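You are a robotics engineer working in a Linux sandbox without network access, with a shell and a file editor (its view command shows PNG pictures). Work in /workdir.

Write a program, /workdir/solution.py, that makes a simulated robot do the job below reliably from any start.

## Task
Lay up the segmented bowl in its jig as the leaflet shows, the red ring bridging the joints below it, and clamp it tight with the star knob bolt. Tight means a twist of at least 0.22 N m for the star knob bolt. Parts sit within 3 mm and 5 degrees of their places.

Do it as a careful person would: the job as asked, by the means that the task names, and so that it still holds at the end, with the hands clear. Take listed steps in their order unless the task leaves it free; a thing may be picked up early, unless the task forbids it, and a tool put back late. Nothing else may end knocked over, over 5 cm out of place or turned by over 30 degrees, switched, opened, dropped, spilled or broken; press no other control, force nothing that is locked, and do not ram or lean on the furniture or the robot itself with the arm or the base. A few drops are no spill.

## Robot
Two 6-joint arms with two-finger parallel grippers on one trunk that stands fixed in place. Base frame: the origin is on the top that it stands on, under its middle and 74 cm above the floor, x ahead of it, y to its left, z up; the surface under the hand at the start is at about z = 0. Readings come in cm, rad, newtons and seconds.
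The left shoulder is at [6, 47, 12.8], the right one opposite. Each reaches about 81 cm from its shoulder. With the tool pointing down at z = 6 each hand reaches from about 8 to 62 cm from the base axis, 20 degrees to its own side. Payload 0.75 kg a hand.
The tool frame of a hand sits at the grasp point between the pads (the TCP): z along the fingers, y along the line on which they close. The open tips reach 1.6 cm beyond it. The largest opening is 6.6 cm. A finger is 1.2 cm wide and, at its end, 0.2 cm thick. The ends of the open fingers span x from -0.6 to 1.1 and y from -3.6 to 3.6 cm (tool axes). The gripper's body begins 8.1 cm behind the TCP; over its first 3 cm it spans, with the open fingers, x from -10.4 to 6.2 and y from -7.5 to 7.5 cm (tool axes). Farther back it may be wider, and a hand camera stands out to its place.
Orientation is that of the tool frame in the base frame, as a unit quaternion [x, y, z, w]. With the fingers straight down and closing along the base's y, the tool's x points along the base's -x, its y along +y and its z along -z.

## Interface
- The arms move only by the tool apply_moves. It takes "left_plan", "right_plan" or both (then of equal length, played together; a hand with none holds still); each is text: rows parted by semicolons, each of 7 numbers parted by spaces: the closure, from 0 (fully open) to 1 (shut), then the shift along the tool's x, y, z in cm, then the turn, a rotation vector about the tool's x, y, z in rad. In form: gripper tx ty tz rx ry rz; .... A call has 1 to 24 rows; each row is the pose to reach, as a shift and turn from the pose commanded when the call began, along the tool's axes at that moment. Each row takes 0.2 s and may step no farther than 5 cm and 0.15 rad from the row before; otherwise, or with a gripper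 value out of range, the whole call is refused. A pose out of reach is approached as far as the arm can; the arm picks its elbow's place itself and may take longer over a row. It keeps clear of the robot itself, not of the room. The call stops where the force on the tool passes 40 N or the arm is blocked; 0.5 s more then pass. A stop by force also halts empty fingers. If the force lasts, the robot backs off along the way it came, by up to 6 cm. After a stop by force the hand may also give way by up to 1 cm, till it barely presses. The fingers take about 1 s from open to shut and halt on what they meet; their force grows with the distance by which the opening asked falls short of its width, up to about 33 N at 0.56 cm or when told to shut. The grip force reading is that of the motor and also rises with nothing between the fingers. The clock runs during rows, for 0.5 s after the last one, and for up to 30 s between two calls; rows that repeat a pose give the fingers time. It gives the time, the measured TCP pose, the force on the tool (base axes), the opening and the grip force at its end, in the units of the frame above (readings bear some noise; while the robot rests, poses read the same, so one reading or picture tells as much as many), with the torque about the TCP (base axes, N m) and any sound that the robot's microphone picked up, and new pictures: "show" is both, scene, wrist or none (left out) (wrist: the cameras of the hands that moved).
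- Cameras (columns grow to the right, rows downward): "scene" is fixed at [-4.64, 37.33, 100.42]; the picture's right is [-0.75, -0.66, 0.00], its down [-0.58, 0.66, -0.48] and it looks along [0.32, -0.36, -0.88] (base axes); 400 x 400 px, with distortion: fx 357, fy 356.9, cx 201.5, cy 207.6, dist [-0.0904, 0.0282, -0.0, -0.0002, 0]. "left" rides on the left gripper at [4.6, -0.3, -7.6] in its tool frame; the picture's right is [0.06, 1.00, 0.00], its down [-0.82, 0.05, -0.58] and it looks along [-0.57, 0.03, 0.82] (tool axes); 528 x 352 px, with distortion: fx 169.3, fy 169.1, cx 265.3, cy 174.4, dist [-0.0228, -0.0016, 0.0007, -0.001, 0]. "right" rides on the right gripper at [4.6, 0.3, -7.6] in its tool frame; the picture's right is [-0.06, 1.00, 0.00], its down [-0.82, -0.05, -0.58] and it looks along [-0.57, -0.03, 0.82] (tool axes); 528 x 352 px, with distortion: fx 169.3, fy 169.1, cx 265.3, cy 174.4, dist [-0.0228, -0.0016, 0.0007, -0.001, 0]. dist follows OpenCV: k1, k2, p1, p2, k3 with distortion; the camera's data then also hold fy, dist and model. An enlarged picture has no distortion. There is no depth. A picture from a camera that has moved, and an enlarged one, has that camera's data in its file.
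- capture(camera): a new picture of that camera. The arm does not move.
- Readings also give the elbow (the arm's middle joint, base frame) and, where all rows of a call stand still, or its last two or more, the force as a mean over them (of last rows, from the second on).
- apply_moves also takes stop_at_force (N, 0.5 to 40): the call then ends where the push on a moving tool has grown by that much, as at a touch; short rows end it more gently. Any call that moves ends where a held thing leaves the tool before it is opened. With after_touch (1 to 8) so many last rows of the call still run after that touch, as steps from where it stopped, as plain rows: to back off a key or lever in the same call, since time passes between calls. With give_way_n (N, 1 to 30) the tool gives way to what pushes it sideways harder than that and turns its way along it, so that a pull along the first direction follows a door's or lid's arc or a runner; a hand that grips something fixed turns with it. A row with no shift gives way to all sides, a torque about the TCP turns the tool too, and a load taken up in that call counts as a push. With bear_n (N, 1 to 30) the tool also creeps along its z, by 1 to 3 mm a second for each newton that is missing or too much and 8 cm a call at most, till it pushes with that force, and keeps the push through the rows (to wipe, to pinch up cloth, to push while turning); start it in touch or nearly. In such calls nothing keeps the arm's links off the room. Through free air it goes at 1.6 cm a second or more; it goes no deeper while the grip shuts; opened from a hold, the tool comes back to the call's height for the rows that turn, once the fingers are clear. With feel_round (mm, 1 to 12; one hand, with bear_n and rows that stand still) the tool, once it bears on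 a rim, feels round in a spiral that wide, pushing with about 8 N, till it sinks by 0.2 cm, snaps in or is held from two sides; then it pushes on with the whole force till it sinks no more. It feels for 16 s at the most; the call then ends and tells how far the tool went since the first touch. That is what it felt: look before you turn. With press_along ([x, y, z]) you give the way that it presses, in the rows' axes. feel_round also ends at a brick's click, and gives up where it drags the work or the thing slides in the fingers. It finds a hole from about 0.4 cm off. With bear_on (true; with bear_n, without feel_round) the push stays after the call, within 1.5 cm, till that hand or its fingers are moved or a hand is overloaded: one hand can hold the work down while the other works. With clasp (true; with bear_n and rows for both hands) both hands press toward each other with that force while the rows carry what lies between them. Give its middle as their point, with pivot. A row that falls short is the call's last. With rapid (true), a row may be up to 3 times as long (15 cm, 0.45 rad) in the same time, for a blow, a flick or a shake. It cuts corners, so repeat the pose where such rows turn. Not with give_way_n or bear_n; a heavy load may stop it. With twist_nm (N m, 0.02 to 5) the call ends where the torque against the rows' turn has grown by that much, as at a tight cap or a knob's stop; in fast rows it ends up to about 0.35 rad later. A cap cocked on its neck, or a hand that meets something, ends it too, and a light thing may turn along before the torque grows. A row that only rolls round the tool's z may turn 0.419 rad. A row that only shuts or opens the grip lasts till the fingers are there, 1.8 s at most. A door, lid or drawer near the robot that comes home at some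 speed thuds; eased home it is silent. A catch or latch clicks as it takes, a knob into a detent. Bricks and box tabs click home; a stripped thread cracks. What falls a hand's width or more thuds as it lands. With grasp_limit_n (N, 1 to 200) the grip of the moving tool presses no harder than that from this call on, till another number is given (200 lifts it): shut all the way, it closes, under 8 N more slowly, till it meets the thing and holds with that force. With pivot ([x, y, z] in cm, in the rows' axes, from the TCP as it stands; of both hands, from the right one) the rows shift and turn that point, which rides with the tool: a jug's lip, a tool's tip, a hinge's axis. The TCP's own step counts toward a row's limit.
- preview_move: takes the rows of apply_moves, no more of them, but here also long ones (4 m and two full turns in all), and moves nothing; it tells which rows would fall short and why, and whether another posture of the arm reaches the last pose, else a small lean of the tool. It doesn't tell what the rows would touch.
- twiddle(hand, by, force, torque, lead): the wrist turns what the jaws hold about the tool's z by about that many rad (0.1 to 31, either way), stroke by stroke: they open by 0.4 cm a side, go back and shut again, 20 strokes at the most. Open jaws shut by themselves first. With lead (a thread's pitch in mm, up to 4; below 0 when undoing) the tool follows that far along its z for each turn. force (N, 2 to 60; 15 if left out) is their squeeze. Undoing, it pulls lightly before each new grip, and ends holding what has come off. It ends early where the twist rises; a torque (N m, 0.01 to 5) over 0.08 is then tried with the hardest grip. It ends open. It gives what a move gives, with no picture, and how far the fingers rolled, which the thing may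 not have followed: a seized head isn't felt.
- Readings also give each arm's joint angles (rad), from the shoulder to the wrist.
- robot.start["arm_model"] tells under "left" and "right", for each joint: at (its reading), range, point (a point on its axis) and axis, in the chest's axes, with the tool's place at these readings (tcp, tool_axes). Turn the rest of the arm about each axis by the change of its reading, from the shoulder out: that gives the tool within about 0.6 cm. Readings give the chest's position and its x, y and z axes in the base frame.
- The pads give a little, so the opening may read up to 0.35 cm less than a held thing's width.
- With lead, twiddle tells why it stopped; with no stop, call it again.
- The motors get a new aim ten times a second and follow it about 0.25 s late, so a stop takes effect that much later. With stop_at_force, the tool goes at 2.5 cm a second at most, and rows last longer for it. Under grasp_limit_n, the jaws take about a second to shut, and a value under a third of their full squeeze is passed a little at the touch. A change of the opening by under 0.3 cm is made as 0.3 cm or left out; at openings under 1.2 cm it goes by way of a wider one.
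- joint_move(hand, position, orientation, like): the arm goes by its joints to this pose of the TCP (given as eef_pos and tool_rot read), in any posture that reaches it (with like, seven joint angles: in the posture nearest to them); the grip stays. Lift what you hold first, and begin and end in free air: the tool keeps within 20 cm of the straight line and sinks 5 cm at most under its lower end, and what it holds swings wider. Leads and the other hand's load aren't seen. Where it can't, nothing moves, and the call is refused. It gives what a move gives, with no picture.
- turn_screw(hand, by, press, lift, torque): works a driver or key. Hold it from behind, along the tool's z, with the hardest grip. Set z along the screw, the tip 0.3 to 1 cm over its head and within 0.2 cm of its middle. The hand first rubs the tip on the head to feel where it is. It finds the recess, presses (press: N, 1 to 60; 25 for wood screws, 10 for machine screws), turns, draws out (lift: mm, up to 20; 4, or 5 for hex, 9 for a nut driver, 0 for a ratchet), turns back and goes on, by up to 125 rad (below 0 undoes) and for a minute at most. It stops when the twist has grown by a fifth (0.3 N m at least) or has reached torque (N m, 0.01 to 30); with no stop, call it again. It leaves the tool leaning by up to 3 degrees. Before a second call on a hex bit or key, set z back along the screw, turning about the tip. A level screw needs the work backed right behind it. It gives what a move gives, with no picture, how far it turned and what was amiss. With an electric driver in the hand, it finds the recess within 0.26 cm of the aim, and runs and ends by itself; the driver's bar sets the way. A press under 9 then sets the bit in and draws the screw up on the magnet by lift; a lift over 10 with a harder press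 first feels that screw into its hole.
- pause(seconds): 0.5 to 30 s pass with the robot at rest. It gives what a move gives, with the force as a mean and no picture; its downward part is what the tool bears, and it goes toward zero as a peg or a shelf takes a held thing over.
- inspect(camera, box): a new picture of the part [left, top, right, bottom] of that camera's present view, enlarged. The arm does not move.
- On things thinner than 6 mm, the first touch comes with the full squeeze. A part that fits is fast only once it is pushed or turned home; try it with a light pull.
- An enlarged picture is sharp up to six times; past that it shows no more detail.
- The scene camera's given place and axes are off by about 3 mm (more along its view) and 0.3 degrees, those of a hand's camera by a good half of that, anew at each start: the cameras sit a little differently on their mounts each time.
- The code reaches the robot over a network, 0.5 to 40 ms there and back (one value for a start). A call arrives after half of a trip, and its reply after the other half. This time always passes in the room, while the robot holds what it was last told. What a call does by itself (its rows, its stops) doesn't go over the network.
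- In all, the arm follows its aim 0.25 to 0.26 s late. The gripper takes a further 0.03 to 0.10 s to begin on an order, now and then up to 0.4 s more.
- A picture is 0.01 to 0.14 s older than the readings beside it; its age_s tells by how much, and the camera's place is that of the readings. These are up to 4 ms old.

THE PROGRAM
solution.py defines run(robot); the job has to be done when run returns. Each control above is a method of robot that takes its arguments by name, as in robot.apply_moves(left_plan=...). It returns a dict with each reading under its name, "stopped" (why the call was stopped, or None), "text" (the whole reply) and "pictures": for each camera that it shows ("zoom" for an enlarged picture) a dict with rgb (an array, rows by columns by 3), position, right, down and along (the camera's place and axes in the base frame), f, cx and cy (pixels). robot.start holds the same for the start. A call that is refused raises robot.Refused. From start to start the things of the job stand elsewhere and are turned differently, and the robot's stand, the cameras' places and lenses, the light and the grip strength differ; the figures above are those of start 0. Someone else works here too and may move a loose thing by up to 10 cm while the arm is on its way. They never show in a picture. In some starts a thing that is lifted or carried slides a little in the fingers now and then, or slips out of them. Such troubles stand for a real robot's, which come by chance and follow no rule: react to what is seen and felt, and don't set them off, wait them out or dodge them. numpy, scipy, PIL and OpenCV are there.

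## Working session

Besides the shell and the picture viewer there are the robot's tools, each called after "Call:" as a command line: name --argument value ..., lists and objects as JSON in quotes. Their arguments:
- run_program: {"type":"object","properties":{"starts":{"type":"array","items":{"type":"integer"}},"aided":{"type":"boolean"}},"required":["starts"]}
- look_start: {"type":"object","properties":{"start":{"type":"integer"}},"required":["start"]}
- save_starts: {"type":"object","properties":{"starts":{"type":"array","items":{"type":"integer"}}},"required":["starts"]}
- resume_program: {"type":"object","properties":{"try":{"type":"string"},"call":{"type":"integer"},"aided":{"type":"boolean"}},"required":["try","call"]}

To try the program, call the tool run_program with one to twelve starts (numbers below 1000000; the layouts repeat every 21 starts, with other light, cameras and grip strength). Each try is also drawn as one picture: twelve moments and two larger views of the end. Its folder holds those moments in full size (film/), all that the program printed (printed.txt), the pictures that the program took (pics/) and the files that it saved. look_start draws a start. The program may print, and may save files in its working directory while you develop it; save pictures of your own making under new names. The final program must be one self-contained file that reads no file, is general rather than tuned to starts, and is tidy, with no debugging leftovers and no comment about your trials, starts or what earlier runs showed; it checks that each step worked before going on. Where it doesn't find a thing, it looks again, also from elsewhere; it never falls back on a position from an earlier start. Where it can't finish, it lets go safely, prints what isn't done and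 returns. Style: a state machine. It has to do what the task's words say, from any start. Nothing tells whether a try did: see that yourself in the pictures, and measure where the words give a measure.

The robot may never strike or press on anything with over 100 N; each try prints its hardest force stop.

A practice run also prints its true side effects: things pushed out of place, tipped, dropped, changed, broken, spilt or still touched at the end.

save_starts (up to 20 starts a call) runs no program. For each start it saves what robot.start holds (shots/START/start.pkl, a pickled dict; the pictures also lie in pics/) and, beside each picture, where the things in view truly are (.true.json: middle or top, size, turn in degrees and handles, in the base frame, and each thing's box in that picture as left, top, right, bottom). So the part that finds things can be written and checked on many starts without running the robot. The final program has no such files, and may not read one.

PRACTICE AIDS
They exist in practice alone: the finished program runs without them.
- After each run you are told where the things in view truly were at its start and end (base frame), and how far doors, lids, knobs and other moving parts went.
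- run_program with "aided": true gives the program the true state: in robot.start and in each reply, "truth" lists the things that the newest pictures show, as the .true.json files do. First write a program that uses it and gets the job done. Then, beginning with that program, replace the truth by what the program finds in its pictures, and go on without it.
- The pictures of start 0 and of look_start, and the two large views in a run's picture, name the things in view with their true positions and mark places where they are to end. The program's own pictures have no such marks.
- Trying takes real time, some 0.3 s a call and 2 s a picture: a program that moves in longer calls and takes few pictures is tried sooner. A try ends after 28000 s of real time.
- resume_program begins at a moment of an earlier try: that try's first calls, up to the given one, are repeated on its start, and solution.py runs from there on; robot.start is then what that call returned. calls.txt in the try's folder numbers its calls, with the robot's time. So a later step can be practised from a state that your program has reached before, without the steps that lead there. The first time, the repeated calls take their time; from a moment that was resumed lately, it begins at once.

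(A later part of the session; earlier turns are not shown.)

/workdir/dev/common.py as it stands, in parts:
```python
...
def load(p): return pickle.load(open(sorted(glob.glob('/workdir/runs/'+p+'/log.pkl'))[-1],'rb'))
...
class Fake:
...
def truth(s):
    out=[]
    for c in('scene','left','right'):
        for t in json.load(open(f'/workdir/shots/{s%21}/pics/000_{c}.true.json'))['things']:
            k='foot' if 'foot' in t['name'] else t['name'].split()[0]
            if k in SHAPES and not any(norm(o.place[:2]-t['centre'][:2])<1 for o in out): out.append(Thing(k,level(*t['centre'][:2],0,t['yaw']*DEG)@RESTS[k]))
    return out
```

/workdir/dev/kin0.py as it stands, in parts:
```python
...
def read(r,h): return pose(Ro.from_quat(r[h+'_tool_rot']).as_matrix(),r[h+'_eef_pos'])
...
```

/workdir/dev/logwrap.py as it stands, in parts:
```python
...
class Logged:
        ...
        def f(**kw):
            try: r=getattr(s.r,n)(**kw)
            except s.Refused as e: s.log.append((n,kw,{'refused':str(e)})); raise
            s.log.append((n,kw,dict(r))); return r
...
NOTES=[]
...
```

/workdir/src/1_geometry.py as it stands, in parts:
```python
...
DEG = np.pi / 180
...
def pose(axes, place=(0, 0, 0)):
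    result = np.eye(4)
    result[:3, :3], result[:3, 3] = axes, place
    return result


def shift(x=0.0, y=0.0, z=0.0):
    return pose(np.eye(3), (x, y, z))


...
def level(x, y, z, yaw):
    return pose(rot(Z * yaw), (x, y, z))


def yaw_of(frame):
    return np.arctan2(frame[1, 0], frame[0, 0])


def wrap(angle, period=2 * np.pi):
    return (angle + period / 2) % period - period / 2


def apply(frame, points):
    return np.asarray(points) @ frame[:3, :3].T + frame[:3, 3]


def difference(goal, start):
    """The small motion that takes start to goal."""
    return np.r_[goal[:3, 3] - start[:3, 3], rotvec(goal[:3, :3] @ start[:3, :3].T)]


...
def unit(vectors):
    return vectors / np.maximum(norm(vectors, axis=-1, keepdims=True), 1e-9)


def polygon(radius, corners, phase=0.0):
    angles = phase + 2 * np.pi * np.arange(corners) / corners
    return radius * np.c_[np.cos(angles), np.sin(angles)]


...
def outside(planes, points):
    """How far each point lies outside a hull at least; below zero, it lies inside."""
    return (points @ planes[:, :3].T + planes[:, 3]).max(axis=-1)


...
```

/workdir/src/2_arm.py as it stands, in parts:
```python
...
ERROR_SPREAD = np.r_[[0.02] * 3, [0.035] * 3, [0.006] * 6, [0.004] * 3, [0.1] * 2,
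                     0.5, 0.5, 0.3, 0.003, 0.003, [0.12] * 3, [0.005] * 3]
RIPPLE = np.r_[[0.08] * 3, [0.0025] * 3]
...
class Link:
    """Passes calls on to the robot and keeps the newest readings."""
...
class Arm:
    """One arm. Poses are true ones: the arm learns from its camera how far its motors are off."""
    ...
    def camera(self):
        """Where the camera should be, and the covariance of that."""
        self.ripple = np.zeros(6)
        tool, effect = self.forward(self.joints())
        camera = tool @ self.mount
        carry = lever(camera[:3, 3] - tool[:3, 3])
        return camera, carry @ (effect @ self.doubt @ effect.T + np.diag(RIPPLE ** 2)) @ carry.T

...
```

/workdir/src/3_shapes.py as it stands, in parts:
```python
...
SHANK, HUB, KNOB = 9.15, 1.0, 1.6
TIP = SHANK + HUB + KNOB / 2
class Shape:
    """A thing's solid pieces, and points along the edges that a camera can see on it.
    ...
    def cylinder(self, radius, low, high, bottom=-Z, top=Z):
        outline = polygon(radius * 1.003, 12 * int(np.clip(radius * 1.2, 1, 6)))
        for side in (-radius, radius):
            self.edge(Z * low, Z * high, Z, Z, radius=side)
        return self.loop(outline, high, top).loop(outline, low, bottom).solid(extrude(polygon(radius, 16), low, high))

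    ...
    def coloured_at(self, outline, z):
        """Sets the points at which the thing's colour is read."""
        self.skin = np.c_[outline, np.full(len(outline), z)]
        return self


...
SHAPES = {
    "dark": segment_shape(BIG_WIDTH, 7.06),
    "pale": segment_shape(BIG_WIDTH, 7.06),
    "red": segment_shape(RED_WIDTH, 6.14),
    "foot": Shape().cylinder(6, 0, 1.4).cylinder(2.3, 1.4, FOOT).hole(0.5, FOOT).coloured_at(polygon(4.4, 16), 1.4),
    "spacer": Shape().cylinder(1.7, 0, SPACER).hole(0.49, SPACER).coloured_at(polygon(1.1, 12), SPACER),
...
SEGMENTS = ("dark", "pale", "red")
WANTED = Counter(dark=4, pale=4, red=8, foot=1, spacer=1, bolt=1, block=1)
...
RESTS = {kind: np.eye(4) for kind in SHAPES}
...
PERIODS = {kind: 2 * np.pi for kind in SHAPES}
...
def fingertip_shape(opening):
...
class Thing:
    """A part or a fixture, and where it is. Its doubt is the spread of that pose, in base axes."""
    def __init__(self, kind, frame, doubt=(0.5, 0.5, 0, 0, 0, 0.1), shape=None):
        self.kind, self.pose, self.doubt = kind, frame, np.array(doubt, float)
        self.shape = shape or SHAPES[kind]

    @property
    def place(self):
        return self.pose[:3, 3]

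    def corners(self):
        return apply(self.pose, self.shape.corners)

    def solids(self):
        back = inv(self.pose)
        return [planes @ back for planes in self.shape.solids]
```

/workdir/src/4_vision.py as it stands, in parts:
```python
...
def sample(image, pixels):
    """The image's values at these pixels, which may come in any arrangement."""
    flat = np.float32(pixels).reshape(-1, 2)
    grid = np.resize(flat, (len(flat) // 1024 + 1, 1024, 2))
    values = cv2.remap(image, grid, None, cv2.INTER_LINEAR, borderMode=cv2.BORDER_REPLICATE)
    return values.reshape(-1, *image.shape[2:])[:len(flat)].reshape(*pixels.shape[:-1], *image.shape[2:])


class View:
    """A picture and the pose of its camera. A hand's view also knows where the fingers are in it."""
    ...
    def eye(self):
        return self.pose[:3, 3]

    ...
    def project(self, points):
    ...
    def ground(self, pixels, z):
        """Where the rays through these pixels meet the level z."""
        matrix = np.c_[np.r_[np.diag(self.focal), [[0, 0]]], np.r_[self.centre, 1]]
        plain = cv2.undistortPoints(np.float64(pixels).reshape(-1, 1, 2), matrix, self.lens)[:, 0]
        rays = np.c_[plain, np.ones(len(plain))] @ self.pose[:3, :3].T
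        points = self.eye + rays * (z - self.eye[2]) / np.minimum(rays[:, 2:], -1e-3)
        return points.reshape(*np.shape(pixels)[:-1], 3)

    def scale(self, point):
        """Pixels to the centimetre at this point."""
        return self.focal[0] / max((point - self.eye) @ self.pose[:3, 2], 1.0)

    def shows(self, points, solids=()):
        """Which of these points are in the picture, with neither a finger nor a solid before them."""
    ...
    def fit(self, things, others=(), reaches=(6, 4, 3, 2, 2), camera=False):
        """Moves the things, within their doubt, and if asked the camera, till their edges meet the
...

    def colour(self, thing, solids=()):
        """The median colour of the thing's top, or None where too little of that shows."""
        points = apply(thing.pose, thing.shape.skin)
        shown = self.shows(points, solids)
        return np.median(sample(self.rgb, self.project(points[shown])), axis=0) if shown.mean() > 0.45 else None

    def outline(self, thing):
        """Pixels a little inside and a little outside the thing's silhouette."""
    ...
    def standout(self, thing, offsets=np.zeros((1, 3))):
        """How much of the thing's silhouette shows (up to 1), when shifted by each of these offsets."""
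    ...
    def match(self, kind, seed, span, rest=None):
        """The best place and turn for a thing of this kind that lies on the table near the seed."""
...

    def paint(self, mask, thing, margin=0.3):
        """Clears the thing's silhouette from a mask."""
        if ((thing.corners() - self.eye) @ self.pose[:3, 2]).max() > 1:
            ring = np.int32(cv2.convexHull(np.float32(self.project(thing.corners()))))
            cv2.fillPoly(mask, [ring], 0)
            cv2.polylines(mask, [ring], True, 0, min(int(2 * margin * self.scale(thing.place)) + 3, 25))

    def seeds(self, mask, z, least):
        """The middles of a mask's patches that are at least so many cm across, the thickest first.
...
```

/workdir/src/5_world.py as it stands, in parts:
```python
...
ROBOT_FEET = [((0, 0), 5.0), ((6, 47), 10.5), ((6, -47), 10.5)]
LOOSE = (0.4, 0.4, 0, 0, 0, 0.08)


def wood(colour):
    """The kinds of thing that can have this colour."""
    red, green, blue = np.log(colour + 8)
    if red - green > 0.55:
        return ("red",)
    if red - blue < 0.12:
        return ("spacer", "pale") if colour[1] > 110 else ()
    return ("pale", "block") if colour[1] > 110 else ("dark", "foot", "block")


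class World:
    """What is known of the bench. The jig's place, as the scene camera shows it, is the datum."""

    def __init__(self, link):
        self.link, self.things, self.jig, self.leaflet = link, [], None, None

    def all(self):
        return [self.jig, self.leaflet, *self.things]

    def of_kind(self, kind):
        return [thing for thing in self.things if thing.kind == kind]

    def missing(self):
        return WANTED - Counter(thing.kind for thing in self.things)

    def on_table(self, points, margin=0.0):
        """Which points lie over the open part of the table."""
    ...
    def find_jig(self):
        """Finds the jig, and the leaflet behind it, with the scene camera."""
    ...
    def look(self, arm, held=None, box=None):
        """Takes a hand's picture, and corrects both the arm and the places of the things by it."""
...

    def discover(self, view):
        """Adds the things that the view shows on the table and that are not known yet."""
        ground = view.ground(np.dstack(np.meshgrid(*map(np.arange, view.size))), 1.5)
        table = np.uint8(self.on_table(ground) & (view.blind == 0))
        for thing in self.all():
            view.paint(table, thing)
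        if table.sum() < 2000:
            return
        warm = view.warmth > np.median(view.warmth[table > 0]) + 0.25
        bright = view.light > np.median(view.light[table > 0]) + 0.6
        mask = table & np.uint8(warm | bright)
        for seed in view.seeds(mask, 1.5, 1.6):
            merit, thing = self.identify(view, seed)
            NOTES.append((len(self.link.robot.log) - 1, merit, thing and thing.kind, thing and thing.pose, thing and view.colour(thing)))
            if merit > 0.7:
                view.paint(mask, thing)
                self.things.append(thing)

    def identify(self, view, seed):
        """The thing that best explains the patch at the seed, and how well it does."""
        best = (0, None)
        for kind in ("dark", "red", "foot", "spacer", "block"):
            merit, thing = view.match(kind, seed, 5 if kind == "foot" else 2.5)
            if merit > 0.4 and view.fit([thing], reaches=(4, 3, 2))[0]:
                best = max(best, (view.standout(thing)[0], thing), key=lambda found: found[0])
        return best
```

View /workdir/v/a.png

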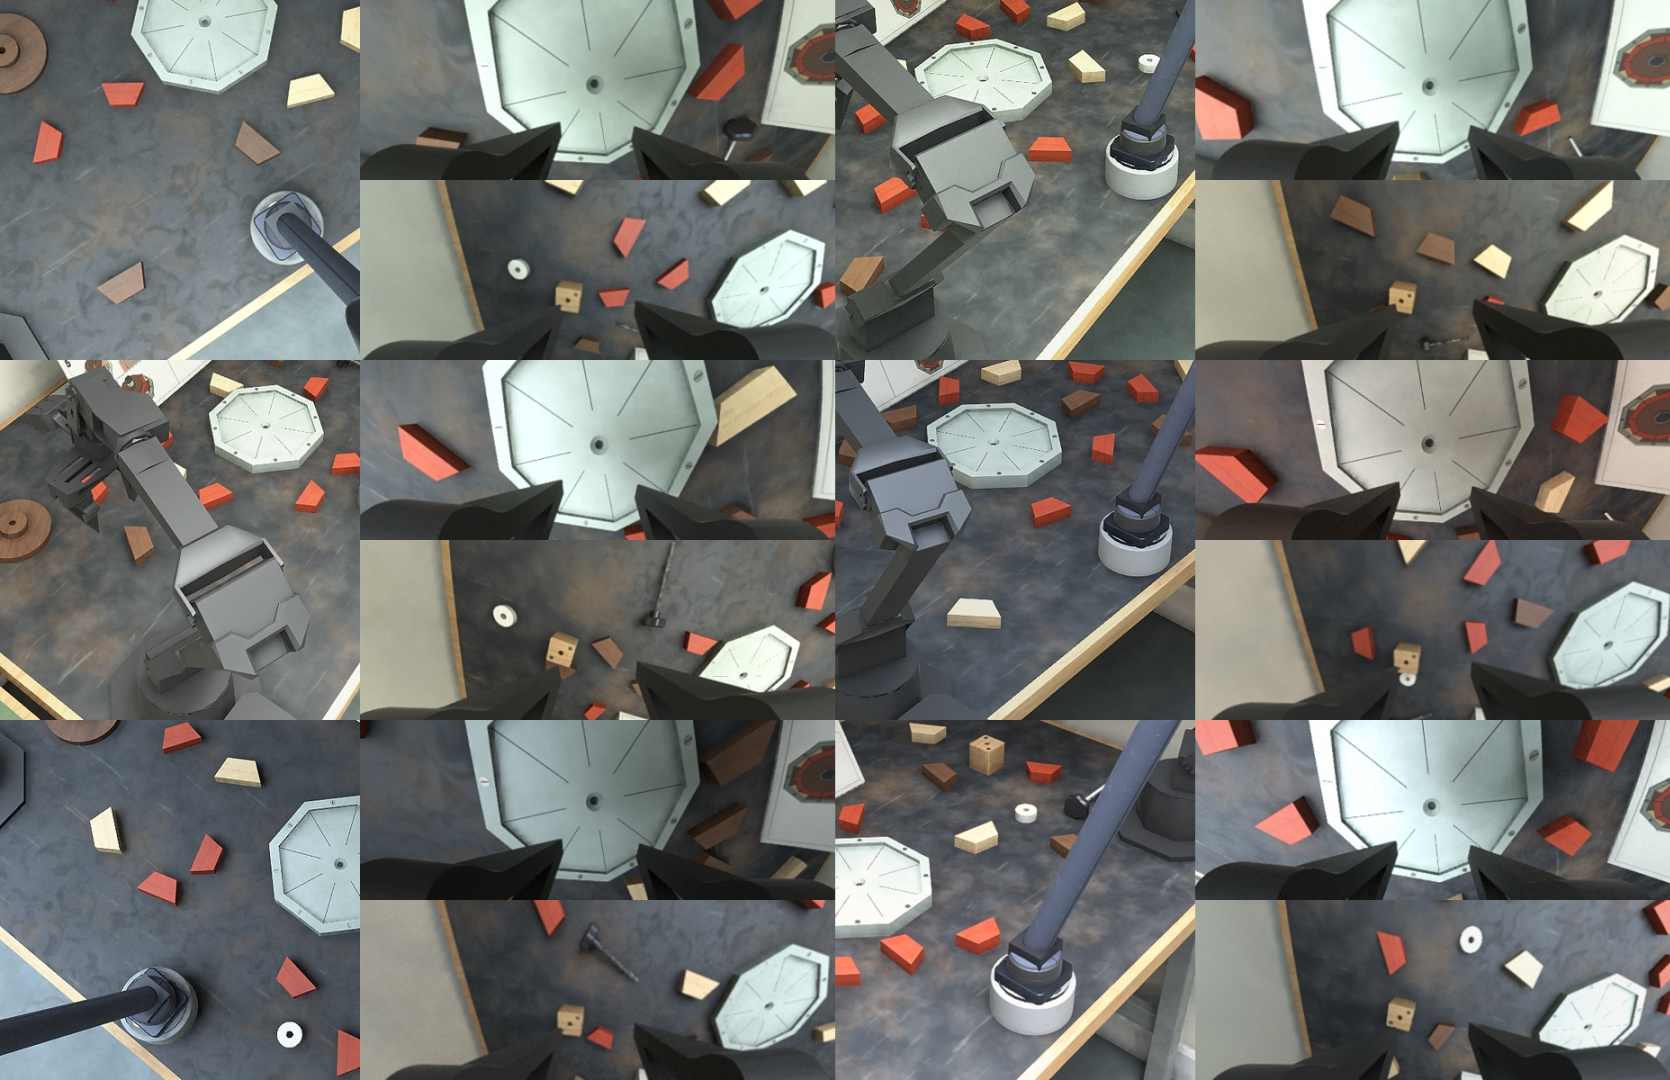

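```bash
cd /workdir/dev; cat > t21.py <<'E'
from common import *
# walks a survey log: calibration convergence + colour features at true places
F=[]
for s in(2,3,4,6,8,12):
    L=load(f'011_start{s}'); link=Link(Fake(L)); A={h:Arm(link,h) for h in('left','right')}; W=World(link)
    it=iter([r for n,k,r in L if n in('capture','inspect')][:2]); link.call=lambda n,**k: next(it)
    v0=W.find_jig(); tr=truth(s); first=True
    for i,(n,k,r) in enumerate(L[1:],1):
        if 'left_eef_pos' in r: link.readings=r
        if n not in('capture','inspect'): continue
        link.call=lambda n,**k: r; h=k['camera']
        if h=='scene':
            if n=='capture': continue
            v=View(r['pictures']['zoom'])
        elif n=='inspect':
            a=A[h]; v=View(r['pictures']['zoom'],a); v.blind[:]=0; t=Thing('tips',v.tool,(.25,.25,.3,.002,.002,.002),fingertip_shape(v.opening)); sup=v.fit([t],reaches=(20,14,9,6,4,3,2))
            print('   tips',h,round(sup[0],2),difference(inv(v.tool)@t.pose,np.eye(4))*[10,10,10,57,57,57],v.opening); continue
        else:
            a=A[h]; p,_=a.camera(); v=W.look(a); d=difference(v.pose,p)
            if s in(3,8): print(s,h,round(v.support.get(W.jig) or 0,2),len([x for x in v.support.values() if x and x>.5]),d*[10,10,10,57,57,57])
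        for t in tr:
            if not v.shows(t.corners()).all() or v.scale(t.place)<3.5: continue
            m,c=v.match(t.kind,t.place,1.5)
            if m<.6: continue
            v.fit([c],reaches=(4,3,2)); m=v.standout(c)[0]; col=v.colour(c)
            if col is None or m<.7: continue
            o=v.outline(c); ring=np.median(sample(v.rgb,o[1]+(o[1]-o[0])*1.0),axis=0); l=np.log(col+8)-np.log(ring+8)
            F.append((t.kind,h[0],m,l[0]-l[1],l[1]-l[2],l[1],col[1],np.log((col[0]+8)/(col[1]+8))))
            if h=='scene' and m>.85 and all(norm(o.place-c.place)>3 for o in W.things): W.things.append(c); c.doubt=np.array(LOOSE)
    print(s,W.jig.place,W.leaflet.place-W.jig.place,[a.errors[:6]/DEG for a in A.values()])
for k in('dark','pale','red','foot'):
    X_=np.array([f[2:] for f in F if f[0]==k]); print(k,len(X_)); print(np.percentile(X_,[0,3,50,97,100],axis=0).T.round(2).tolist())
E
python t21.py
```

```text
   tips left 0.96 [ 0.34 -0.89  1.99 -0.   -0.    0.01] 4.8
   tips right 1.0 [ 1.59 -0.55 -0.08 -0.03 -0.    0.03] 4.8
2 [30.85 -6.49 -0.  ] [20.52 -0.05 -0.  ] [array([-0.19, -0.16, -0.07,  0.45,  0.17,  0.72]), array([-0.64,  0.08,  0.28,  2.24,  0.53, -1.35])]
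3 left 1.0 4 [-14.45  11.47   8.84  -4.58   2.45   1.37]
3 left 0.99 4 [-2.05  2.17 -1.67 -0.63  0.28 -0.21]
3 left 0.98 4 [-0.07  3.84 -1.18 -0.36 -0.04 -0.19]
   tips left 0.4 [ 0.16  0.21  0.21 -0.   -0.    0.  ] 4.81
3 left 0.57 3 [-1.27 -4.32  2.91 -0.17  0.16 -0.08]
3 left 0.81 3 [-1.46  0.66 -0.9   0.19  0.06 -0.12]
3 left 0.77 2 [ 0.52  1.63 -0.44  0.04 -0.04  0.11]
3 right 1.0 3 [ 0.76 16.15 -5.13 -1.46 -2.86  4.14]
3 right 0.98 3 [-0.37 -2.76 -0.63 -0.45 -0.28  0.17]
3 right 0.96 2 [-0.87  3.16  0.91 -0.24 -0.17  0.19]
   tips right 0.36 [ 1.51 -0.61  1.36 -0.    0.    0.01] 4.81
3 right 0.81 5 [-3.65  5.23 -2.07 -0.17  0.2   0.05]
3 right 0.92 5 [-2.25  2.5  -0.57 -0.27 -0.23  0.15]
3 right 0.99 3 [-0.13 -0.21  0.11 -0.07 -0.02 -0.02]
3 [31.03 -5.82  0.  ] [20.8   0.11 -0.  ] [array([ 0.96, -0.74, -0.51, -4.04, -2.35, -1.16]), array([ 1.06,  0.22,  0.35, -3.46, -0.65, -3.83])]
   tips left 0.99 [ 0.7   0.99  0.81 -0.01 -0.    0.02] 4.8
   tips right 0.42 [ 0.79  0.23  0.54  0.   -0.   -0.  ] 4.8
4 [26.49 -2.69  0.  ] [20.77  0.32 -0.  ] [array([-0.23,  0.27, -0.11,  0.93,  1.46,  0.59]), array([ 0.98,  0.68,  0.03, -2.9 ,  0.22,  0.39])]
   tips left 1.0 [ 0.08 -0.35  2.6  -0.   -0.    0.02] 4.79
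   tips right 0.88 [ 1.14  0.99  0.72  0.01  0.   -0.01] 4.79
6 [31.24 -7.64  0.  ] [20.99 -0.07 -0.  ] [array([-0.82,  0.47, -0.63,  1.99,  2.84, -3.03]), array([ 0.09, -0.26,  0.48, -1.48,  1.26, -1.47])]
8 left 0.98 7 [ 5.38 -2.7  -1.49  1.76 -1.91 -1.85]
8 left 0.99 8 [ 0.54  2.77 -0.81  0.13 -0.1  -0.09]
8 left 0.96 7 [-1.11 -2.63  1.15  0.26  0.   -0.2 ]
   tips left 0.45 [ 1.93 -0.35 -1.28  0.    0.   -0.  ] 4.81
8 left 0.88 8 [ 0.64 -1.09 -0.29  0.04  0.06  0.03]
8 left 0.86 9 [-0.19  0.08  0.19  0.09  0.02 -0.07]
8 left 1.0 7 [-0.28 -0.25  0.53  0.03 -0.   -0.  ]
8 right 1.0 9 [-1.04 -3.93  3.19  1.72  2.29 -1.88]
8 right 0.99 10 [ 0.75  0.55  0.43  0.11 -0.09 -0.02]
8 right 0.98 6 [ 0.48 -2.96 -0.18  0.16  0.09 -0.09]
   tips right 1.0 [-0.61 -0.44  2.06  0.01 -0.   -0.01] 4.81
8 right 0.81 6 [ 2.36  1.03  0.57  0.07 -0.01 -0.04]
8 right 0.95 6 [ 1.03 -0.17  0.38  0.19  0.   -0.  ]
8 right 1.0 6 [ 0.48 -0.19 -0.43 -0.05 -0.06 -0.1 ]
8 [31.63 -7.12 -0.  ] [20.42  0.17 -0.  ] [array([-0.54,  0.3 , -0.04,  2.27,  0.68,  2.05]), array([-0.73, -0.32,  0.32,  2.97, -0.16,  1.69])]
   tips left 1.0 [-0.57 -0.2   1.69  0.02 -0.   -0.02] 4.81
   tips right 0.83 [-0.26 -1.48  1.09  0.   -0.   -0.  ] 4.81
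12 [32.19 -2.58  0.  ] [21.04  0.3  -0.  ] [array([-0.21,  0.53, -0.56,  0.74,  0.66, -0.65]), array([-0.22,  0.24, -0.4 ,  0.64, -2.65, -0.83])]
dark 117
[[0.71, 0.79, 0.97, 1.0, 1.0], [0.15, 0.18, 0.27, 0.32, 0.34], [0.09, 0.11, 0.21, 0.26, 0.28], [0.13, 0.15, 0.24, 0.35, 0.39], [56.03, 63.68, 92.56, 158.73, 176.88], [0.1, 0.13, 0.24, 0.33, 0.35]]
pale 86
[[0.71, 0.73, 0.86, 0.94, 0.96], [0.03, 0.04, 0.09, 0.15, 0.17], [0.11, 0.13, 0.22, 0.26, 0.27], [0.77, 0.84, 1.02, 1.14, 1.16], [141.3, 156.99, 229.41, 254.25, 254.9], [-0.01, -0.0, 0.06, 0.15, 0.19]]
red 271
[[0.71, 0.88, 1.0, 1.0, 1.0], [0.42, 0.5, 0.74, 0.83, 0.86], [0.09, 0.13, 0.26, 0.33, 0.37], [0.01, 0.1, 0.19, 0.27, 0.34], [53.45, 62.14, 94.88, 147.18, 163.84], [0.38, 0.49, 0.7, 0.82, 0.86]]
foot 0Traceback (most recent call last):
  File "/workdir/dev/t21.py", line 32, in <module>
    X_=np.array([f[2:] for f in F if f[0]==k]); print(k,len(X_)); print(np.percentile(X_,[0,3,50,97,100],axis=0).T.round(2).tolist())
                                                                        ~~~~~~~~~~~~~^^^^^^^^^^^^^^^^^^^^^^^^^^^
    return _quantile_unchecked(
        a, q, axis, out, overwrite_input, method, keepdims, weights)
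    return _ureduce(a,
                    func=_quantile_ureduce_func,
    ...<5 lines>...
                    overwrite_input=overwrite_input,
                    method=method)
    r = func(a, **kwargs)
    result = _quantile(arr,
                       quantiles=q,
    ...<2 lines>...
                       out=out,
                       weights=wgt)
    slices_having_nans = np.isnan(arr[-1, ...])
                                  ~~~^^^^^^^^^
IndexError: index -1 is out of bounds for axis 0 with size 0
```

```bash
cd /workdir && python - <<'E'
s=open('src/2_arm.py').read()
s=s.replace("0.5, 0.5, 0.3, 0.003, 0.003,","1.0, 1.0, 0.3, 0.003, 0.003,")
open('src/2_arm.py','w').write(s)
s=open('src/4_vision.py').read()
a=s.index("    def colour(self"); b=s.index("    def paint(")
s=s[:a]+'''    def outline(self, corners):
        """Pixels a little inside and a little outside the silhouette of a convex piece."""
        ring = cv2.convexHull(np.float32(self.project(corners)))[:, 0]
        sides = np.roll(ring, -1, axis=0) - ring
        ends = np.cumsum(norm(sides, axis=1))
        stations = (np.arange(40) + 0.5) / 40 * ends[-1]
        side = np.searchsorted(ends, stations)
        pixels = ring[side] + sides[side] - unit(sides[side]) * (ends[side] - stations)[:, None]
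        outward = unit(sides[side]) @ [[0, -1], [1, 0]] * max(2.2, 0.2 * self.scale(corners.mean(axis=0)))
        return np.array([pixels - outward, pixels + outward])

    def tint(self, thing):
        """How much redder, yellower and lighter the thing's top is than the table round it."""
        inner, outer = self.outline(thing.corners())
        top, around = (np.log(np.median(sample(self.rgb, pixels), axis=0) + 8)
                       for pixels in (self.project(apply(thing.pose, thing.shape.skin)), 2 * outer - inner))
        red, green, blue = top - around
        return red - green, green - blue, green

    def open_to(self, pixels):
        return ((pixels > 0) & (pixels < self.size - 1)).all(axis=-1) & (sample(self.blind, pixels) == 0)

    def standout(self, thing, offsets=np.zeros((1, 3))):
        """How much of the thing's silhouette shows (up to 1), when shifted by each of these offsets."""
        moves = (self.project(thing.place + offsets) - self.project(thing.place))[:, None]
        if thing.kind == "bolt":
            knob = self.contrast(thing.corners()[:32], moves, self.light, -0.15)
            return np.minimum(self.rod(thing, moves), knob + 0.15)
        channel, step = (self.light, 0.3) if thing.kind in ("jig", "spacer", "pale") else (self.warmth, 0.15)
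        return self.contrast(thing.corners(), moves, channel, step)

    def contrast(self, corners, moves, channel, step):
        pixels = self.outline(corners)[:, None] + moves
        inner, outer = sample(channel, pixels)
        return (np.tanh((inner - outer) / step) * self.open_to(pixels[1])).mean(axis=1)

    def rod(self, bolt, moves):
        """How well a thin rod shows along the bolt's shank, and ends at its tip."""
        axis = apply(bolt.pose, np.outer(np.r_[np.linspace(0.4, SHANK - 1.5, 12), -1, -1.6, -2.2] - TIP, Z))
        sideways = unit(np.cross(bolt.pose[:3, 2], self.eye - axis))
        pixels = self.project(axis + np.multiply.outer([-0.85, 0.85, -0.2, 0, 0.2], sideways))[:, None] + moves
        left, right, *middle = sample(self.light, pixels)
        ridge = np.abs(middle - (left + right) / 2).max(axis=0) - 0.7 * np.abs(left - right)
        merit = np.tanh(ridge.clip(0) / 0.12) * self.open_to(pixels[3])
        return merit[:, :12].mean(axis=1) - 0.3 * merit[:, 12:].mean(axis=1)

    def match(self, kind, seed, span, rest=None):
        """The best place and turn for a thing of this kind that lies on the table near the seed."""
        rest = RESTS[kind] if rest is None else rest
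        grid = np.linspace(-span, span, min(1 + 2 * int(span / 0.25), 21))
        offsets = np.array([(x, y, 0) for x in grid for y in grid])
        best = (-1, None)
        for yaw in np.arange(0, max(PERIODS[kind], 0.01), (3 if kind == "bolt" else 9) * DEG):
            thing = Thing(kind, level(*seed[:2], 0, yaw) @ rest)
            merits = self.standout(thing, offsets)
            if merits.max() > best[0]:
                thing.pose = shift(*offsets[merits.argmax()]) @ thing.pose
                best = (merits.max(), thing)
        return best

'''+s[b:]
open('src/4_vision.py','w').write(s)
s=open('src/5_world.py').read()
a=s.index("def wood("); b=s.index("class World")
s=s[:a]+'''def kinds_of(tint):
    """The kinds of thing that can have this tint."""
    redder, yellower, lighter = tint
    if redder > 0.4:
        return ["red"]
    kinds = ["dark", "foot"] if lighter < 0.58 and redder > 0.08 else []
    if lighter > 0.25 and redder + yellower > 0.2:
        kinds.append("block")
    if lighter > 0.58:
        kinds += ["pale", "spacer"] if redder + yellower < 0.25 else ["pale"]
    return kinds


'''+s[b:]
s=s[:s.index("    def discover(")]+'''    def discover(self, view):
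        """Adds the things that the view shows on the table, and that are not known or not as well."""
        pixels = np.dstack(np.meshgrid(*map(np.arange, view.size)))
        table = np.uint8(self.on_table(view.ground(pixels, 1.5)) & (view.blind == 0))
        for thing in self.all():
            if thing.merit > 0.85:
                view.paint(table, thing)
        if table.sum() < 2000:
            return
        warmer, lighter = (channel - background(channel, table) for channel in (view.warmth, view.light))
        patches = table & np.uint8((warmer > 0.25) | (lighter > 0.55))
        for seed in view.seeds(patches, 1.5, 1.5):
            kinds = kinds_of(view.tint(Thing("foot", level(*seed[:2], 0, 0), shape=PROBE)))
            self.admit(view, patches, [view.match(kind, seed, 5 if kind == "foot" else 2.5) for kind in kinds])
        if not any(bolt.merit > 0.75 for bolt in self.of_kind("bolt")):
            patches = table & np.uint8(lighter < -0.2)
            for seed in itertools.islice(view.seeds(patches, 2, 1.0), 12):
                self.admit(view, patches, [view.match("bolt", seed, 1.25)])

    def admit(self, view, patches, matches):
        """Takes the best of these matches as a thing, if it is good and no better one lies there."""
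        things = [thing for merit, thing in matches if merit > 0.5 and self.appraise(view, thing)]
        NOTES.extend((len(self.link.robot.log) - 1, t.merit, t.kind, t.pose, np.zeros(3) if t.kind == "bolt" else view.tint(t)) for m, t in matches if m > 0.5)
        best = max(things, key=lambda thing: thing.merit, default=None)
        if best:
            view.paint(patches, best)
            rivals = [t for t in self.things if overlap(t, best) or t.kind == best.kind and WANTED[t.kind] == 1]
            if all(rival.merit < best.merit for rival in rivals):
                self.things = [thing for thing in self.things if thing not in rivals] + [best]

    def appraise(self, view, thing):
        """Fits a thing on the table to the view, and tells whether it is really there."""
        view.fit([thing], reaches=(4, 3, 2))
        thing.doubt, thing.merit = np.array(LOOSE), view.standout(thing)[0]
        if thing.kind == "bolt":
            return thing.merit > 0.55
        return thing.merit > 0.72 and thing.kind in kinds_of(view.tint(thing))


def background(channel, table):
    """The table's own value round each pixel."""
    weight = np.float32(table * (np.abs(channel - np.median(channel[table > 0])) < 0.45))
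    total, count = (cv2.blur(cv2.blur(image, (61, 61)), (61, 61)) for image in (channel * weight, weight))
    return (total + 1e-3 * np.median(channel[table > 0])) / (count + 1e-3)


def overlap(thing, other):
    """Whether two things would take up the same room."""
    return any(outside(planes, a.corners().mean(axis=0)) < 1 for a, b in ((thing, other), (other, thing))
               for planes in b.solids())

'''
s=s.replace("LOOSE = (0.4, 0.4, 0, 0, 0, 0.08)","LOOSE = (0.4, 0.4, 0, 0, 0, 0.08)\nPROBE = Shape().cylinder(5, 0, 1.5).coloured_at(polygon(0.5, 8), 1.5)")
open('src/5_world.py','w').write(s)
s=open('src/3_shapes.py').read()
s=s.replace("        self.shape = shape or SHAPES[kind]\n","        self.shape, self.merit = shape or SHAPES[kind], 1.0\n")
open('src/3_shapes.py','w').write(s)
E
cd dev; cat > t22.py <<'E'
from common import *
import common
def survey(s,run='011',verbose=True):
    L=load(f'{run}_start{s}'); R=Fake(L); link=Link(R); A={h:Arm(link,h) for h in('left','right')}; W=World(link); N=common.NOTES=[]
    it=iter([r for n,k,r in L if n in('capture','inspect')][:2]); link.call=lambda n,**k: next(it)
    v0=W.find_jig(); views={}; t0=time.time(); after=None
    for i,(n,k,r) in enumerate(L[1:],1):
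        R.log=L[:i+1]
        if 'left_eef_pos' in r: link.readings=r
        if n not in('capture','inspect'): continue
        link.call=lambda n,**k: r; h=k['camera']
        if h=='scene':
            if n=='capture': continue
            v=View(r['pictures']['zoom'])
        elif n=='inspect': continue
        else:
            if after is None: after=(dict(W.missing()),round(time.time()-t0,1))
            v=W.look(A[h])
        W.discover(v); views[i]=v
    tr=truth(s); bad=[]
    for t in W.things:
        o=min(tr,key=lambda o:norm(o.place[:2]-t.place[:2]))
        if t.kind in SEGMENTS and (o.kind!=t.kind or norm(o.place-t.place)>2.2 or abs(wrap(yaw_of(o.pose)-yaw_of(t.pose)))>.1): bad.append((t.kind,t.place[:2].round(),round(float(t.merit),2)))
    print(s,after,dict(W.missing()),len(W.things),'bad',bad,'low',[(t.kind,round(float(t.merit),2)) for t in W.things if t.merit<.85])
    return W,N,views
if __name__=='__main__':
  ims=[]
  for s in(2,3,4,6,8,12):
    W,N,V=survey(s)
    print('   bolt',[(i,round(float(m),2),*T[:2,3].round().astype(int).tolist()) for i,m,k,T,c in N if k=='bolt'])
    for kk in('block','foot','spacer'):
        o=W.of_kind(kk); C=np.array([[m,*c] for i,m,k,T,c in N if k==kk and o and norm(T[:3,3]-o[0].place)<1.5]); print('  ',kk,len(C),(C.min(0),C.max(0)) if len(C) else '',[round(float(m),2) for i,m,k,T,c in N if k==kk and m>.65 and (not o or norm(T[:3,3]-o[0].place)>1.5)])
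E
python t22.py
```

```text
2 ({'dark': 1, 'foot': 1, 'spacer': 1}, 4.4) {} 22 bad [('dark', array([63., 52.]), 0.88), ('dark', array([55., 53.]), 0.82)] low [('bolt', 0.77), ('dark', 0.82)]
   bolt [(7, 0.61, 30, -63), (7, 0.54, -4, -43), (7, 0.36, 26, -56), (7, 0.5, 35, -56), (7, 0.56, 39, -62), (7, 0.49, 28, -62), (7, 0.58, 29, -48), (7, 0.52, -7, -42), (7, 0.44, 29, -63), (9, 0.02, -7, -3), (10, 0.65, 35, 53), (10, 0.54, -5, 44), (10, 0.53, 26, 46), (10, 0.4, 31, 45), (10, 0.57, 30, 53), (11, 0.59, 31, -63), (11, 0.77, 46, -24), (11, 0.58, 35, -56), (11, 0.54, 29, -49), (11, 0.47, 26, -56)]
   block 1 (array([0.99, 0.2 , 0.32, 0.9 ], dtype=float32), array([0.99, 0.2 , 0.32, 0.9 ], dtype=float32)) []
   foot 2 (array([0.84, 0.27, 0.22, 0.13], dtype=float32), array([0.96, 0.28, 0.22, 0.22], dtype=float32)) []
   spacer 2 (array([0.68, 0.01, 0.05, 0.82], dtype=float32), array([0.99, 0.03, 0.05, 1.24], dtype=float32)) [0.71]
3 ({'dark': 2, 'pale': 2, 'red': 1, 'block': 1}, 4.1) {} 23 bad [('dark', array([56., 53.]), 0.81), ('dark', array([62., 52.]), 0.89), ('dark', array([41., 54.]), 0.73)] low [('bolt', 0.83), ('pale', 0.84), ('block', 0.82), ('dark', 0.81), ('dark', 0.73)]
   bolt [(6, 0.54, 28, 14), (6, 0.83, 50, -36), (6, 0.49, 38, 11), (6, 0.5, 43, -43), (6, 0.58, 13, 15), (6, 0.59, 43, -14), (6, 0.61, 24, 20)]
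   block 8 (array([0.57, 0.14, 0.27, 0.71], dtype=float32), array([0.82, 0.22, 0.32, 1.03], dtype=float32)) []
   foot 1 (array([0.99, 0.31, 0.27, 0.32], dtype=float32), array([0.99, 0.31, 0.27, 0.32], dtype=float32)) [0.92]
   spacer 5 (array([ 0.75,  0.03, -0.05,  0.85], dtype=float32), array([ 0.92,  0.07, -0.02,  0.94], dtype=float32)) [0.65, 0.73, 0.71, 0.66, 0.75, 0.77, 0.79, 0.69, 0.69, 0.71, 0.79, 0.75, 0.76, 0.7, 0.7]
4 ({'pale': 2, 'red': 2, 'foot': 1}, 8.1) {'pale': 1} 19 bad [('dark', array([ 40., -42.]), 0.82)] low [('pale', 0.81), ('bolt', 0.78), ('dark', 0.82)]
   bolt [(6, 0.57, 23, -25), (6, 0.44, 34, -17), (6, 0.3, 36, -17), (7, 0.71, 24, -26), (7, 0.49, 31, -58), (7, 0.58, 6, -60), (7, 0.43, 37, -51), (7, 0.52, -2, -42), (8, 0.68, 23, -27), (8, 0.64, 36, -36), (8, 0.36, 31, -41), (8, 0.49, -1, -8), (9, 0.5, 0, 31), (9, 0.45, 40, 11), (9, 0.5, 13, 29), (9, 0.49, 14, 31), (9, 0.44, 10, 22), (9, 0.47, 12, 25), (9, 0.51, 14, 32), (9, 0.17, 14, 34), (9, 0.48, -1, -7), (9, 0.45, 10, 38), (10, 0.6, 41, 32), (10, 0.49, 46, 21), (10, 0.64, 36, 24), (10, 0.58, 0, 31), (10, 0.58, 41, 10), (10, 0.38, 12, 26), (10, 0.55, 13, 29), (10, 0.71, 41, 21), (10, 0.45, 13, 31), (10, 0.58, 51, 21), (10, 0.42, 37, 34), (10, 0.21, 14, 34), (11, 0.78, 24, -27), (11, 0.44, 37, -39), (11, 0.37, 39, -37)]
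   block 4 (array([0.56, 0.15, 0.24, 0.9 ], dtype=float32), array([0.87, 0.2 , 0.3 , 0.96], dtype=float32)) []
   foot 5 (array([0.28, 0.19, 0.13, 0.02], dtype=float32), array([0.98, 0.24, 0.18, 0.22], dtype=float32)) [0.74, 0.74, 0.76]
   spacer 1 (array([0.99, 0.03, 0.03, 1.27], dtype=float32), array([0.99, 0.03, 0.03, 1.27], dtype=float32)) [0.73, 0.66, 0.68, 0.65, 0.65, 0.76, 0.89, 0.67, 0.67]
6 ({'dark': 3, 'pale': 2}, 8.8) {} 22 bad [('dark', array([64., 51.]), 0.87), ('dark', array([55., 52.]), 0.79)] low [('dark', 0.79)]
   bolt [(6, 0.58, 23, 14), (6, 0.43, 43, -1), (6, 0.57, 28, -20), (6, 0.59, 42, -2), (8, 0.55, 35, -49), (8, 0.66, 59, -49), (8, 0.67, 0, -6), (9, 0.45, 20, 22), (9, 0.61, 10, 37), (9, 0.64, 42, -3), (9, 0.23, 24, 23), (9, 0.59, 4, -3), (9, 0.56, 43, -1), (10, 0.33, 19, 22), (10, 0.61, 11, 37), (10, 0.55, 51, 22), (10, -0.04, 27, 21), (10, 0.63, 24, 14), (10, 0.49, 24, 40), (10, 0.49, 45, 11), (11, 0.88, 59, -48), (11, 0.5, 13, -24)]
   block 3 (array([0.5 , 0.17, 0.3 , 0.86], dtype=float32), array([0.88, 0.2 , 0.32, 0.94], dtype=float32)) []
   foot 1 (array([0.99, 0.27, 0.24, 0.19], dtype=float32), array([0.99, 0.27, 0.24, 0.19], dtype=float32)) []
   spacer 5 (array([0.74, 0.03, 0.05, 0.88], dtype=float32), array([1.  , 0.05, 0.06, 1.26], dtype=float32)) [0.71]
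8 ({'red': 1, 'spacer': 1, 'block': 1}, 9.2) {} 24 bad [('red', array([ 24., -50.]), 1.0), ('dark', array([56., 53.]), 0.83), ('dark', array([64., 52.]), 0.88), ('dark', array([38., 51.]), 0.77), ('dark', array([50., 51.]), 0.78)] low [('spacer', 0.84), ('bolt', 0.81), ('dark', 0.83), ('dark', 0.77), ('dark', 0.78)]
   bolt [(6, 0.63, 42, -12), (6, 0.5, 48, -12), (7, 0.6, -4, -54), (7, 0.51, 28, -56), (7, 0.42, 37, -48), (7, 0.49, 36, -48), (7, 0.42, 34, -44), (7, 0.45, 18, -56), (7, 0.55, 37, -48), (8, 0.56, 5, -4), (8, 0.48, 13, 7), (8, 0.65, 6, -2), (8, 0.54, 44, -29), (9, 0.59, -5, 6), (9, 0.68, 6, -2), (9, 0.56, 4, -5), (9, 0.45, 14, 7), (9, 0.53, 1, -6), (9, 0.47, 15, 21), (9, 0.49, 35, 21), (10, 0.55, -6, 44), (10, 0.5, 29, 34), (10, 0.5, 31, 36), (10, 0.48, 31, 36), (10, 0.64, -4, 39), (10, 0.42, 33, 38), (10, 0.5, 16, 41), (11, 0.53, 39, -48), (11, 0.64, 36, -47), (11, 0.4, 33, -44), (11, 0.48, 19, -55), (12, 0.51, 66, -30), (12, 0.42, 60, -29), (12, 0.53, 62, -29), (12, 0.52, 39, -48), (12, 0.57, 36, -47), (12, -0.03, 58, -28), (12, 0.57, 34, -44), (13, 0.52, 45, 19), (16, 0.29, 56, -50), (16, 0.41, 12, -15), (18, 0.41, 57, -33), (18, 0.53, 57, -34), (18, 0.54, 34, 3), (18, 0.29, 63, -39), (20, 0.54, 43, -8), (20, 0.59, 42, -15), (20, 0.5, 26, -42), (20, 0.43, 8, -59), (20, 0.57, 18, -55), (23, 0.57, 20, -52), (23, 0.81, 25, -42)]
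   block 1 (array([0.97, 0.19, 0.25, 0.9 ], dtype=float32), array([0.97, 0.19, 0.25, 0.9 ], dtype=float32)) []
   foot 1 (array([0.97, 0.23, 0.15, 0.17], dtype=float32), array([0.97, 0.23, 0.15, 0.17], dtype=float32)) []
   spacer 2 (array([0.7 , 0.02, 0.04, 1.1 ], dtype=float32), array([0.84, 0.03, 0.06, 1.13], dtype=float32)) []
12 ({'dark': 2, 'red': 1, 'foot': 1}, 4.1) {} 22 bad [('dark', array([64., 55.]), 0.89), ('dark', array([53., 57.]), 0.82)] low [('dark', 0.82)]
   bolt [(6, 0.42, 11, -1), (6, 0.49, 46, -1), (6, 0.61, 43, -11), (7, 0.93, 20, -39), (7, 0.52, 10, -58), (7, 0.54, 28, -43)]
   block 2 (array([0.67, 0.19, 0.3 , 0.97], dtype=float32), array([0.99, 0.21, 0.31, 1.01], dtype=float32)) []
   foot 5 (array([0.39, 0.22, 0.17, 0.04], dtype=float32), array([0.98, 0.26, 0.2 , 0.23], dtype=float32)) []
   spacer 1 (array([0.99, 0.01, 0.03, 0.99], dtype=float32), array([0.99, 0.01, 0.03, 0.99], dtype=float32)) [0.67, 0.73]
```

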